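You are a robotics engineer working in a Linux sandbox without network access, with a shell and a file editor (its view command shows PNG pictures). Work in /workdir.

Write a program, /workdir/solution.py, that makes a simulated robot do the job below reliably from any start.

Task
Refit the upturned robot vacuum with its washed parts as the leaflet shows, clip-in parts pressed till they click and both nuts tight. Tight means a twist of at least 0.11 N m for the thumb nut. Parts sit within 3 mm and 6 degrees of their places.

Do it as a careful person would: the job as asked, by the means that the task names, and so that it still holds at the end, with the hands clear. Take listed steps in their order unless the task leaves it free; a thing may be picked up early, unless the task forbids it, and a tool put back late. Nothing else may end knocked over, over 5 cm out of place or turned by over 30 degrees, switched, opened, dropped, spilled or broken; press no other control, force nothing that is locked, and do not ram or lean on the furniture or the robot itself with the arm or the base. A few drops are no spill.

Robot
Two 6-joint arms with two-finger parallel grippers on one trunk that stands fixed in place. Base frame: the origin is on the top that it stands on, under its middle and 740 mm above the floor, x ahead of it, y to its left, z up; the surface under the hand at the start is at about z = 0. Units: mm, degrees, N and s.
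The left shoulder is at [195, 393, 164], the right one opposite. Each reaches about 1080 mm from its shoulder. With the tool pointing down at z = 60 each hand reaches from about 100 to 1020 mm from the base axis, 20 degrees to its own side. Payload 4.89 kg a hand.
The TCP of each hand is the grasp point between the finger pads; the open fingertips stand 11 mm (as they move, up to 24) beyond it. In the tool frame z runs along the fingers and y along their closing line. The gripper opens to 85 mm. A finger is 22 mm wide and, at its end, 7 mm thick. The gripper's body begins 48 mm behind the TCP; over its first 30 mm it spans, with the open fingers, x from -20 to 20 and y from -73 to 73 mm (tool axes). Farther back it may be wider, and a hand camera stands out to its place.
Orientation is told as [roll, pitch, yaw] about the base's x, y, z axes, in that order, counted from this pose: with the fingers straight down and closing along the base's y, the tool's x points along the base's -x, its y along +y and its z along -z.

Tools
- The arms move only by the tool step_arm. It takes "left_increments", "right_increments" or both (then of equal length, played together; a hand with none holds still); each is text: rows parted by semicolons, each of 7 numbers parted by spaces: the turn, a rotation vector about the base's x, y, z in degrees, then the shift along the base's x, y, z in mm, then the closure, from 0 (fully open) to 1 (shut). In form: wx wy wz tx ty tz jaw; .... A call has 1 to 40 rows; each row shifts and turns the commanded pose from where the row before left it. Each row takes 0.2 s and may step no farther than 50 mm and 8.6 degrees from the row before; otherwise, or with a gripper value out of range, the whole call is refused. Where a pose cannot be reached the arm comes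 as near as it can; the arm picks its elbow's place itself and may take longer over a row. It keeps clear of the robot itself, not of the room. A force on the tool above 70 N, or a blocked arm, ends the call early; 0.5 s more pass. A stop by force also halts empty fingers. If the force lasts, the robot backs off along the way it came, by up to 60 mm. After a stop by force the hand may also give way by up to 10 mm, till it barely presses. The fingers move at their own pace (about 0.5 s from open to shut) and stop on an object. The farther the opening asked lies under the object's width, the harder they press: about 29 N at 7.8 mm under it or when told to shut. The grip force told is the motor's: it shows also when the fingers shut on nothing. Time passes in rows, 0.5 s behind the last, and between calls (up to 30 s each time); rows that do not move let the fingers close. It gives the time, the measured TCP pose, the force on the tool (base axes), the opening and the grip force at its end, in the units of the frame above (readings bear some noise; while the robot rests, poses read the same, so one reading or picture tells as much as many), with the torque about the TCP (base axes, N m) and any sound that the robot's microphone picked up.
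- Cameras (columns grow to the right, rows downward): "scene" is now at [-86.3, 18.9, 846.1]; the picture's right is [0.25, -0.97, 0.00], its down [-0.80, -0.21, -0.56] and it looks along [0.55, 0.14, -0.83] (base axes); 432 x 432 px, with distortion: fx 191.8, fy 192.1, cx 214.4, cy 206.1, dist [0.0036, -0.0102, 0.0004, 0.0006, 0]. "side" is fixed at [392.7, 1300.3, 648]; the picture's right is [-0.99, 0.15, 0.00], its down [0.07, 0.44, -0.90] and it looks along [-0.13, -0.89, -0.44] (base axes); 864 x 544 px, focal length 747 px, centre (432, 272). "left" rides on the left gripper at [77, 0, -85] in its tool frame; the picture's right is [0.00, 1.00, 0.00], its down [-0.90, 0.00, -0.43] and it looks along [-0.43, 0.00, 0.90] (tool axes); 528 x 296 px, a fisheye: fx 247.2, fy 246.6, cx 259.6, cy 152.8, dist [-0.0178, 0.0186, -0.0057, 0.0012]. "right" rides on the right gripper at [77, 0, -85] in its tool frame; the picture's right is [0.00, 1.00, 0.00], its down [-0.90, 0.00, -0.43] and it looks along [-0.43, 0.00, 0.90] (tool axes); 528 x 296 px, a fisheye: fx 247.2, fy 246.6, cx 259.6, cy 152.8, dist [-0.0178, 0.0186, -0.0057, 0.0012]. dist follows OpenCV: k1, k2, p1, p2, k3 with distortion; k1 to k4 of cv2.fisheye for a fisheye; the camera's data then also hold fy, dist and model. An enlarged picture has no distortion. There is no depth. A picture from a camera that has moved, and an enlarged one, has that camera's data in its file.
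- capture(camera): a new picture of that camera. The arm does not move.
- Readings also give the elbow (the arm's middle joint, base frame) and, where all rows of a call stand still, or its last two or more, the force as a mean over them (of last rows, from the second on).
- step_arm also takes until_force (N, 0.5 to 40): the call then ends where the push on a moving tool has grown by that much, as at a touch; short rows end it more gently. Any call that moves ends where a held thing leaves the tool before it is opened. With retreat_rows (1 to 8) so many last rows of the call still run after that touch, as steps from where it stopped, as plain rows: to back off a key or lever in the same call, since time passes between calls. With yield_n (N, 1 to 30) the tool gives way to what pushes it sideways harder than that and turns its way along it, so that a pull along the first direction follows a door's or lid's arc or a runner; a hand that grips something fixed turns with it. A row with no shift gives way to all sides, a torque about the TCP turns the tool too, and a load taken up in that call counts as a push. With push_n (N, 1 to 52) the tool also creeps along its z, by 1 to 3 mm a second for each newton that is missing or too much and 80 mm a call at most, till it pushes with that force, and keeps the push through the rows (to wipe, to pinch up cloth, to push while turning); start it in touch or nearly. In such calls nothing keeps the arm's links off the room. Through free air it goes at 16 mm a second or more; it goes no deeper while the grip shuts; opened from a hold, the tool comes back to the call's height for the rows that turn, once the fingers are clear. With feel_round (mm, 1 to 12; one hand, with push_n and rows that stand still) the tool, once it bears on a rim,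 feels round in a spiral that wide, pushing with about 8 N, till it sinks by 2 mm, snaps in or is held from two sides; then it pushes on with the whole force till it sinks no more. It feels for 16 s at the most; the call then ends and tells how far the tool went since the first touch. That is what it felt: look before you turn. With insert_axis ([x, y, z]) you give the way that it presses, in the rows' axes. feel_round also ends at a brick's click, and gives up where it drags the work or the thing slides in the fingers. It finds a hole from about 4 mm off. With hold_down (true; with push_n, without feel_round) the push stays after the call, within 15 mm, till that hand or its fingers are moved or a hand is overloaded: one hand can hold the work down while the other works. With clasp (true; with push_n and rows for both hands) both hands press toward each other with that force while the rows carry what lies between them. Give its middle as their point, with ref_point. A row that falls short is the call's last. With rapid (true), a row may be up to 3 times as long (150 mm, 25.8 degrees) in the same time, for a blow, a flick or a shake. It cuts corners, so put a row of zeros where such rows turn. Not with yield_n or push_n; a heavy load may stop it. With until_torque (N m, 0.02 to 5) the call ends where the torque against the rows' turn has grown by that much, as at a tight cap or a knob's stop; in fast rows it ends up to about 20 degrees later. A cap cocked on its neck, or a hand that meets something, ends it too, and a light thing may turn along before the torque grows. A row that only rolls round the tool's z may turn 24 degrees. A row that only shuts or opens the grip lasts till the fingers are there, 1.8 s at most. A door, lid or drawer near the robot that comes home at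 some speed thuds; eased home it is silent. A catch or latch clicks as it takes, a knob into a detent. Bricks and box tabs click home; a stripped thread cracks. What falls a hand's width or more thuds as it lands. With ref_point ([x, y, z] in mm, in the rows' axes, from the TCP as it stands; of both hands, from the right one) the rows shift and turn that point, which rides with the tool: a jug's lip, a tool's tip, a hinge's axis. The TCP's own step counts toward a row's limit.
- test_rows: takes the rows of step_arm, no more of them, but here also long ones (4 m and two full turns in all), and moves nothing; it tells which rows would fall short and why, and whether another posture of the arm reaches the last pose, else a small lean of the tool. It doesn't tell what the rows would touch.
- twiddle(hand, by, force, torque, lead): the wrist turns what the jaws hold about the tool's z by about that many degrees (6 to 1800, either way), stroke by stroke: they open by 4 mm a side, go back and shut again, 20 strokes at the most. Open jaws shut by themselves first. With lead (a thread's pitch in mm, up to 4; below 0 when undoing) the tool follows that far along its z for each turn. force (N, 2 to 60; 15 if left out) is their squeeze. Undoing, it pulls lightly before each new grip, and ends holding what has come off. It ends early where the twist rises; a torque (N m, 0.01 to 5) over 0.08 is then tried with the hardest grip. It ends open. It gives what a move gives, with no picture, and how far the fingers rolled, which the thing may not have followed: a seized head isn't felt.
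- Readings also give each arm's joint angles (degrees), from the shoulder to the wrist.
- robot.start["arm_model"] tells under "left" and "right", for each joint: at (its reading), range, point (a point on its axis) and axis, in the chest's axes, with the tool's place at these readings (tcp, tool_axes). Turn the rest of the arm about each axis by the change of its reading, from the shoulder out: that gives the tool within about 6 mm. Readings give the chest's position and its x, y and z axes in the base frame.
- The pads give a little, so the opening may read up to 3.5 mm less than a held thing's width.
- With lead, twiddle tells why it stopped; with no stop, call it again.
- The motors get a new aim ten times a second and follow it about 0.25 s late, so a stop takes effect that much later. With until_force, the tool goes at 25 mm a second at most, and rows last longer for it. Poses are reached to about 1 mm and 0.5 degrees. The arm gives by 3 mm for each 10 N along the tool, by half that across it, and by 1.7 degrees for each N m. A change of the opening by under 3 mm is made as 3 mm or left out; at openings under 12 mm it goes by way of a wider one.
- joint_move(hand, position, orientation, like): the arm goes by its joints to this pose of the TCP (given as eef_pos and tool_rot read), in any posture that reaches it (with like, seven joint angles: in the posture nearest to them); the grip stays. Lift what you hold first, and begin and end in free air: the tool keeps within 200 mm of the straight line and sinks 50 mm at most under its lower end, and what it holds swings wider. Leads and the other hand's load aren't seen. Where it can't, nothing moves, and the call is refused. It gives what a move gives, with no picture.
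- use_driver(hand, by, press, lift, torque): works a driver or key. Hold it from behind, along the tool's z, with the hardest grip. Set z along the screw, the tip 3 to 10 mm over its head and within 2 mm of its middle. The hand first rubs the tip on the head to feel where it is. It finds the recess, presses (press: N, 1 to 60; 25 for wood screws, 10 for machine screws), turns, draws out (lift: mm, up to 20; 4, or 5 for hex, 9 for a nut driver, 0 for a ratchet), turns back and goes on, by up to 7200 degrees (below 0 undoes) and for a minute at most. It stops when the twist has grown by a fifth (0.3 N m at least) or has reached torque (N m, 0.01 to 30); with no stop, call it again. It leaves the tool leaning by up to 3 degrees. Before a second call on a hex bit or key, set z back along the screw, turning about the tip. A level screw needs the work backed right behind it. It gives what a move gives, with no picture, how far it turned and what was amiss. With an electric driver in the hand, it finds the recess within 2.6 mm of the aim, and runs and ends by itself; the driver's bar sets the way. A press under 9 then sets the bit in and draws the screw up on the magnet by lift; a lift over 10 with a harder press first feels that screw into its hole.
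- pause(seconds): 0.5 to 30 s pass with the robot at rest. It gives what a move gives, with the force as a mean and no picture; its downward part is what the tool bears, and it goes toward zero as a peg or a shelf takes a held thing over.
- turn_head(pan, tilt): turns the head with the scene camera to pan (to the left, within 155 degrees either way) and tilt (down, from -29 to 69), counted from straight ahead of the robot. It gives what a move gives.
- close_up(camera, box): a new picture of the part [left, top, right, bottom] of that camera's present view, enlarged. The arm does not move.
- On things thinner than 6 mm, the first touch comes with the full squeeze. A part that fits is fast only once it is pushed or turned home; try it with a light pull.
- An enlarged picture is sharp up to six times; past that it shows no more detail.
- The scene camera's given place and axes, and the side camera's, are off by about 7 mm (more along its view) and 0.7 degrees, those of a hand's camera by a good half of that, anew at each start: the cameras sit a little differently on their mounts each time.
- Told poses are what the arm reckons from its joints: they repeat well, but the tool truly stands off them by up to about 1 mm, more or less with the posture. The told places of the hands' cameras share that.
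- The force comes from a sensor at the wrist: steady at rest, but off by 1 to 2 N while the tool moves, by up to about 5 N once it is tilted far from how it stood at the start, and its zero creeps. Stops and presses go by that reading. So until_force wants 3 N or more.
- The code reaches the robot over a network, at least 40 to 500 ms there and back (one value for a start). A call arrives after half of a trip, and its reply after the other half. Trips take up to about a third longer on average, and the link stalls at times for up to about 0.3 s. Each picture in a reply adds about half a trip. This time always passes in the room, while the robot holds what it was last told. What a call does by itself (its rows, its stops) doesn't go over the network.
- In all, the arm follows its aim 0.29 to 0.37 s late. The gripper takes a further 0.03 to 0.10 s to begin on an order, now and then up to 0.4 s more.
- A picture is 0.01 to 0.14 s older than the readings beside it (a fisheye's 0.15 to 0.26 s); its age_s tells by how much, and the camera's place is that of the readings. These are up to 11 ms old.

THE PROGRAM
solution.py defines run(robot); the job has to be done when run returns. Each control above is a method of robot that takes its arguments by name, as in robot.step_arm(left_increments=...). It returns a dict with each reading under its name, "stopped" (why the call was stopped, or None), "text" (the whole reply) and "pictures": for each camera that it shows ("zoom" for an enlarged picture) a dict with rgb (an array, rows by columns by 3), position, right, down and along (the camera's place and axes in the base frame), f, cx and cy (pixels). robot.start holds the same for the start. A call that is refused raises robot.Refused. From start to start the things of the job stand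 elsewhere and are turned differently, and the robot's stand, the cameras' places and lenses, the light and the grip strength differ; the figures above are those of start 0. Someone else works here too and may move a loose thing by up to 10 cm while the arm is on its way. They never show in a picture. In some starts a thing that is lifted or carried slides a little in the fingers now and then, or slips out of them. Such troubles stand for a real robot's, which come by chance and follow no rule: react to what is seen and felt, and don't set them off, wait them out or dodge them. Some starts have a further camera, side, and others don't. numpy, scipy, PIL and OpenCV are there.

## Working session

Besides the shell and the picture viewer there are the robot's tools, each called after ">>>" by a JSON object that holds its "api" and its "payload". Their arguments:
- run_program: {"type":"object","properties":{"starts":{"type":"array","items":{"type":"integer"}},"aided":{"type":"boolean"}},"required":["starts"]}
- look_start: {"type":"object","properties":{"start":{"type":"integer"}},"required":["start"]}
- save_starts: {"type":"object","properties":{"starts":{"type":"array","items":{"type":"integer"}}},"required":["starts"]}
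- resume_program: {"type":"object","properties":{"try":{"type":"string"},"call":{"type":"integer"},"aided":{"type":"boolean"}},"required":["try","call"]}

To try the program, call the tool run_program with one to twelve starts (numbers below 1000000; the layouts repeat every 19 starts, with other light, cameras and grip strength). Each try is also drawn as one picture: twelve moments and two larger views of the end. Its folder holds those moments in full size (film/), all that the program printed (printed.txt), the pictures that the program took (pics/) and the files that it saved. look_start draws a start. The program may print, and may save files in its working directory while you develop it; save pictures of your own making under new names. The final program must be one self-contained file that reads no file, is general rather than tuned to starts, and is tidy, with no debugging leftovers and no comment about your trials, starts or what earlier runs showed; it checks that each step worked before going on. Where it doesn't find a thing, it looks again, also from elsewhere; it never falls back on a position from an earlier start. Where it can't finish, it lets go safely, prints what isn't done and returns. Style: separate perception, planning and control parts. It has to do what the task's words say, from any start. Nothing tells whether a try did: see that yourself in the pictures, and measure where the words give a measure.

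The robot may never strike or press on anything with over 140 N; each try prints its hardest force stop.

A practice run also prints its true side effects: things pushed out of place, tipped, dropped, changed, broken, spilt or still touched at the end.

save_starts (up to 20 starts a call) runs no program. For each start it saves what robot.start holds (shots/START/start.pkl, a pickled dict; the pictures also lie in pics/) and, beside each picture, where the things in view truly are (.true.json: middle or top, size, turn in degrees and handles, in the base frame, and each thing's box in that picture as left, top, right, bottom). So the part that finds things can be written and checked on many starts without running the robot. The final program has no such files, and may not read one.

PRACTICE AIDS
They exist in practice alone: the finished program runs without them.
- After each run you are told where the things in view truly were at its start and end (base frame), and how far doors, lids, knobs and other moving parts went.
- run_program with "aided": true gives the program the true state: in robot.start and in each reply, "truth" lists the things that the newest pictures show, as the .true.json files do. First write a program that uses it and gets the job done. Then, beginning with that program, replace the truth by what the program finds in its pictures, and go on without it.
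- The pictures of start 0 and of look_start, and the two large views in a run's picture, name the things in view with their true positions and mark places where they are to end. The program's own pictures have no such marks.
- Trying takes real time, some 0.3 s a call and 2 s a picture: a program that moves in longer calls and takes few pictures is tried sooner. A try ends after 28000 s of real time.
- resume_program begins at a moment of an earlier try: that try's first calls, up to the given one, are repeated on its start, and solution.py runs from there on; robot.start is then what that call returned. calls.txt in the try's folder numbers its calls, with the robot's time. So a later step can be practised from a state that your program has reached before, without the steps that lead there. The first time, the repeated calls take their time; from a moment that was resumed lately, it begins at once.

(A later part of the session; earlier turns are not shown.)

View /workdir/z128.png

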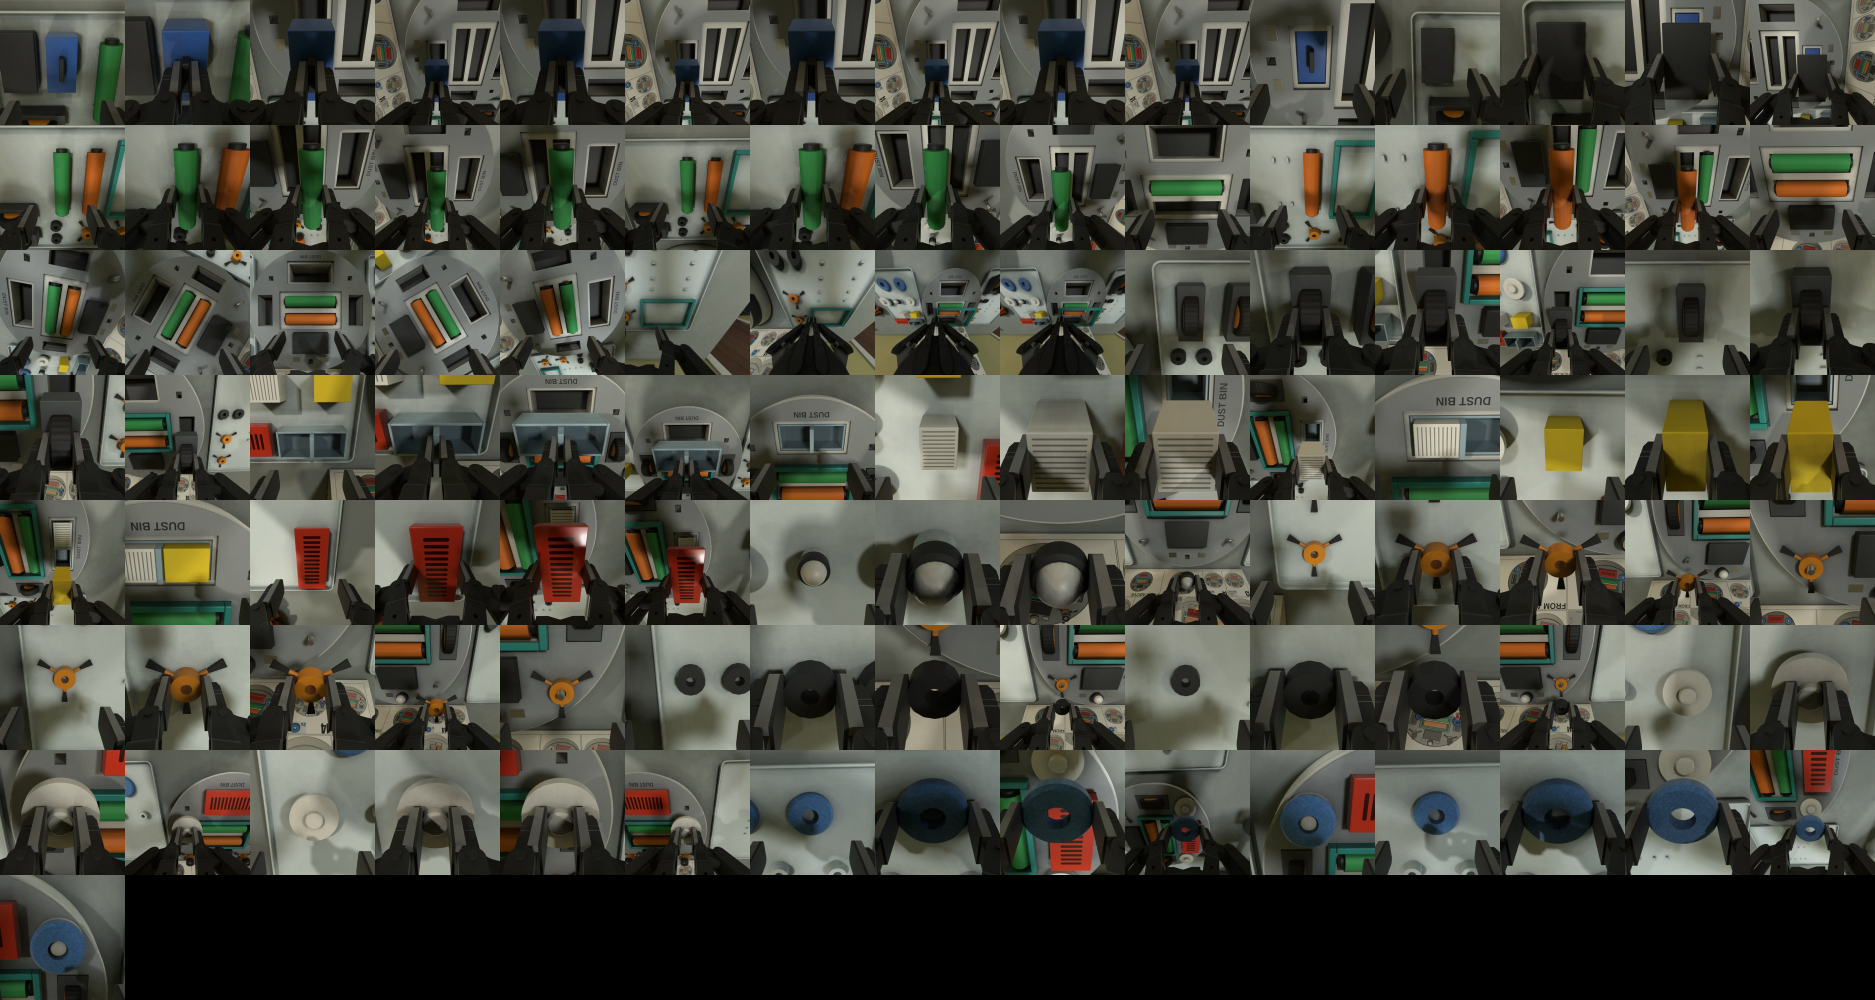

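View /workdir/z129.png

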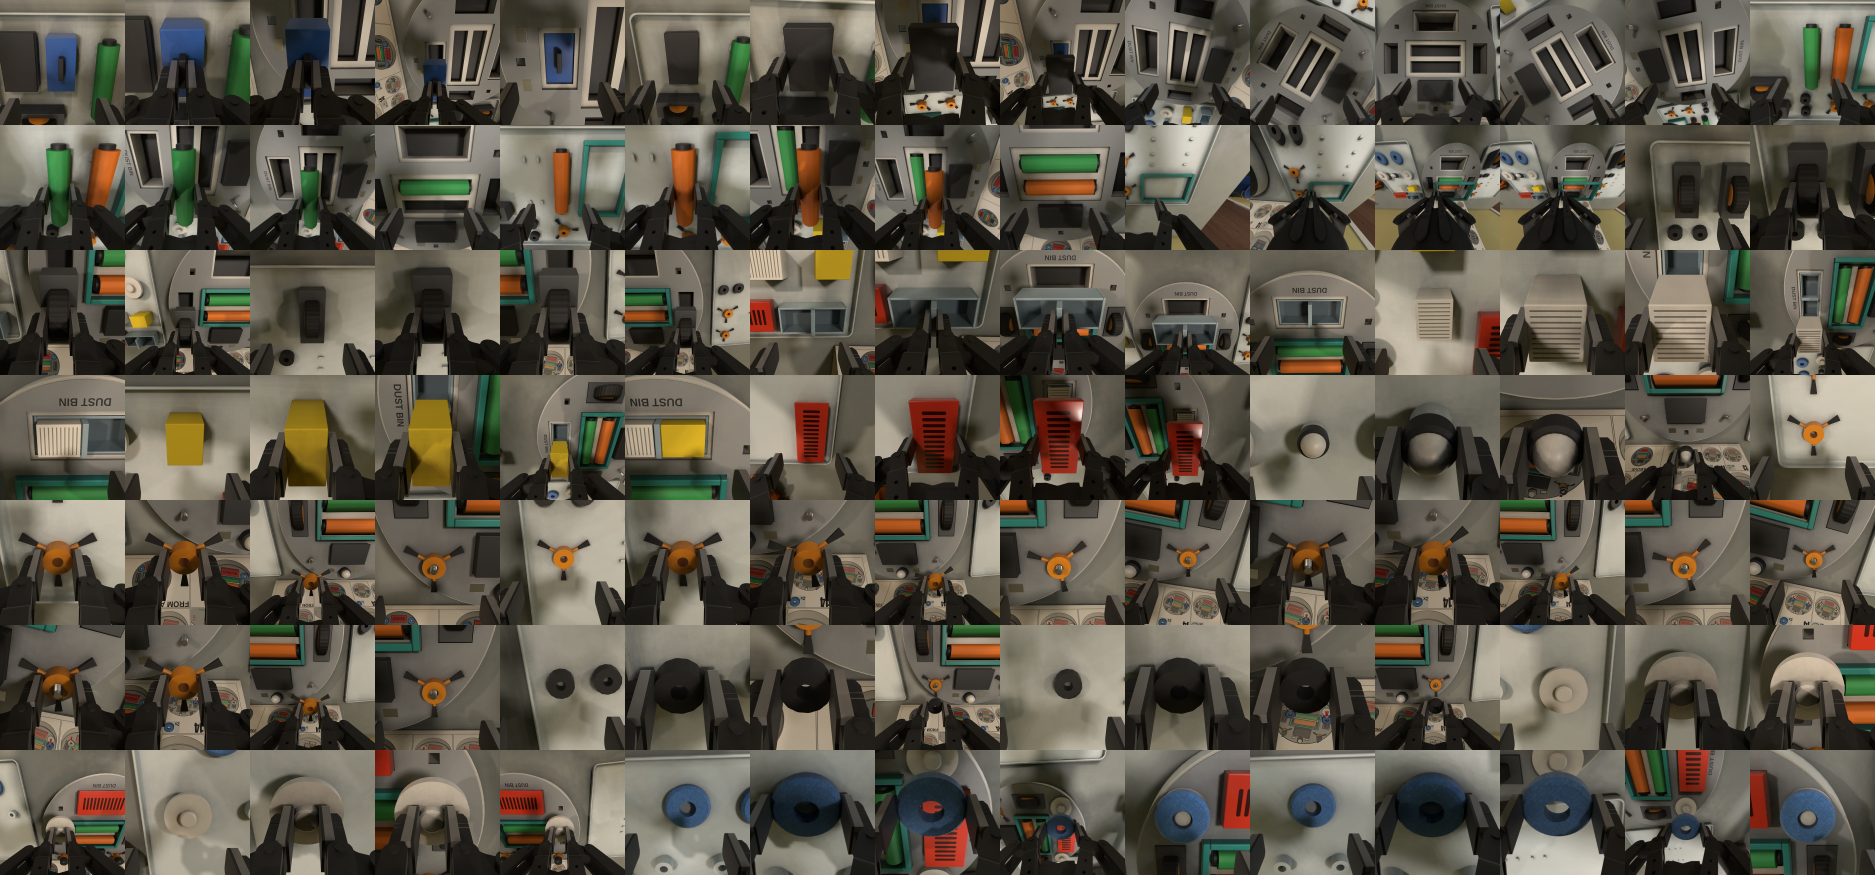

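View /workdir/z130.png

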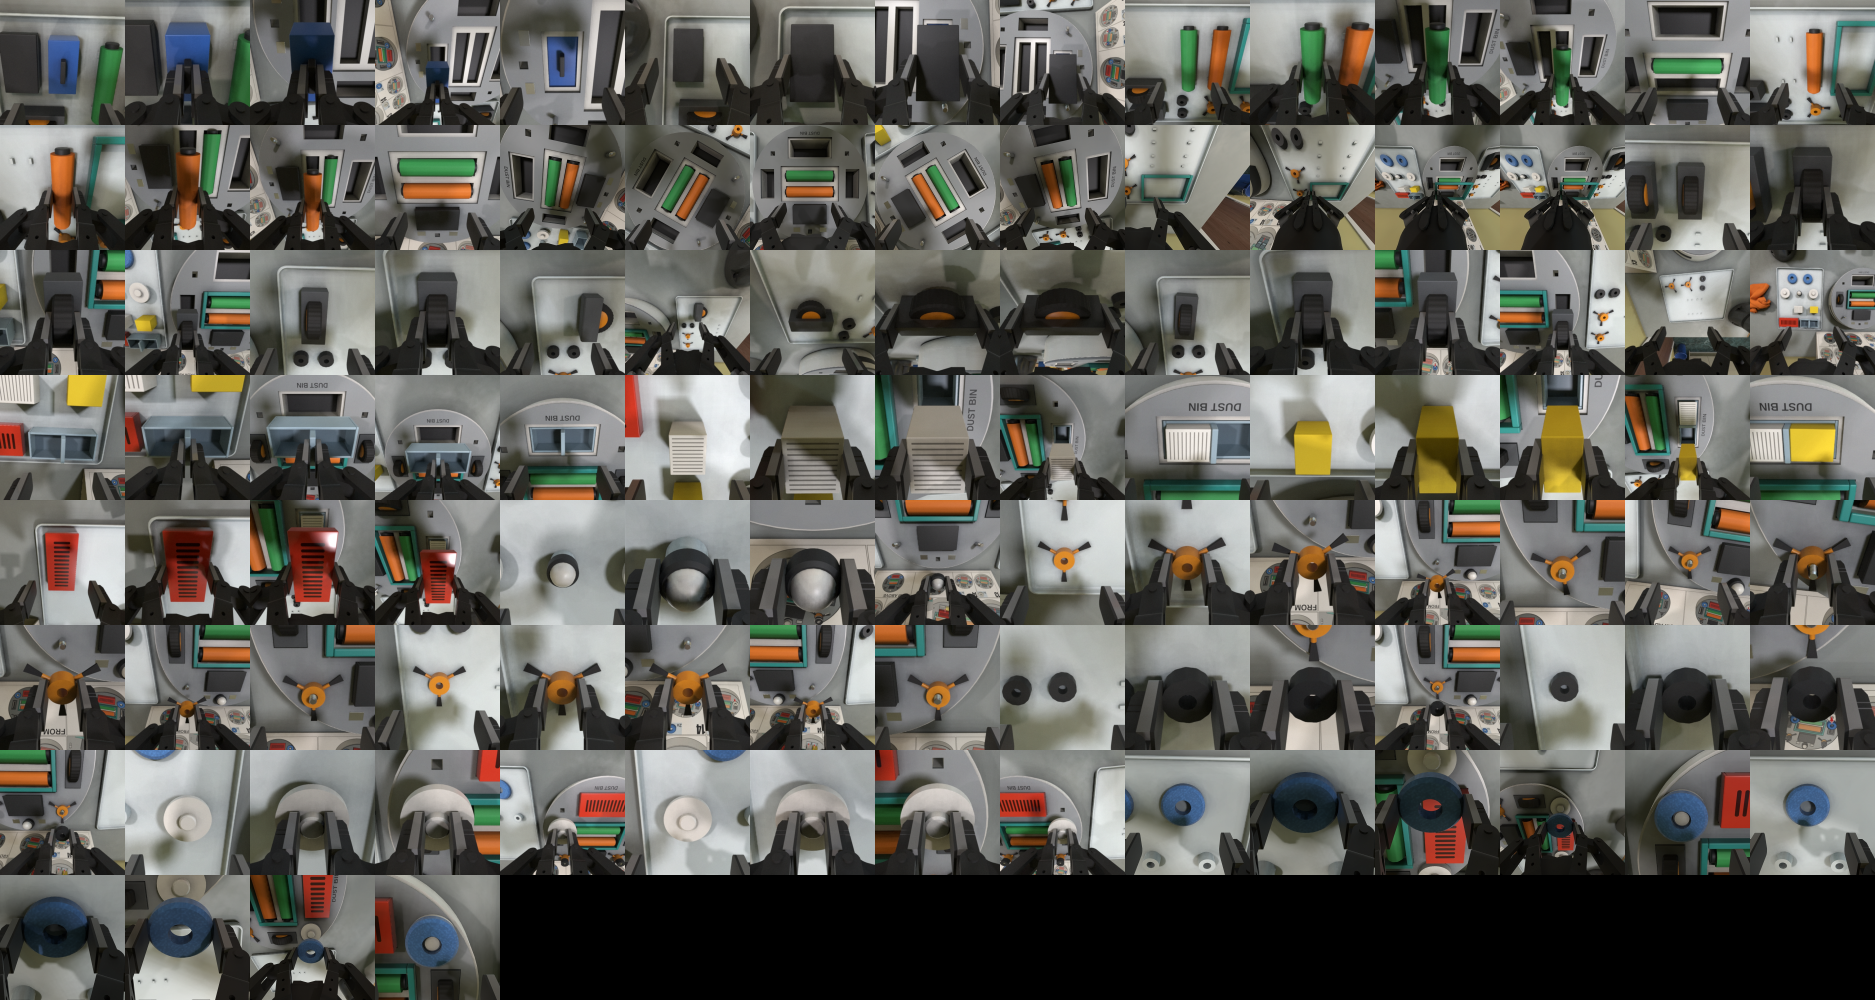

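View /workdir/z135.png

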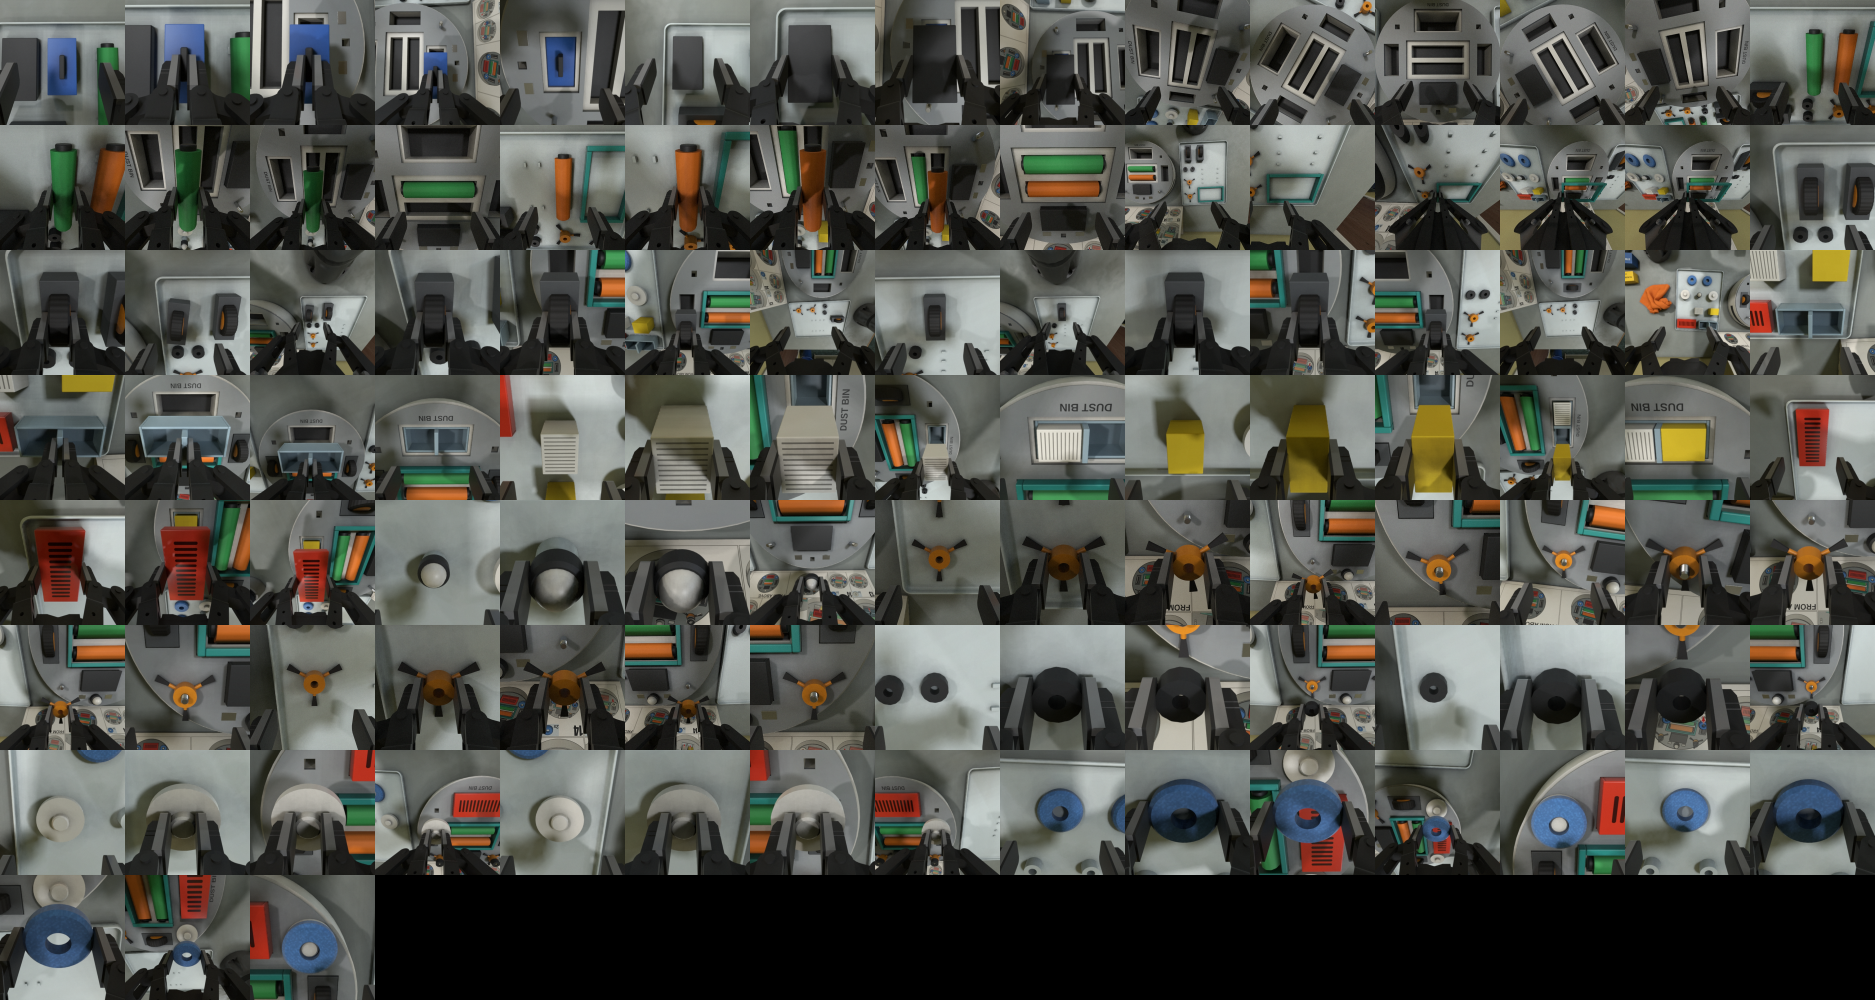

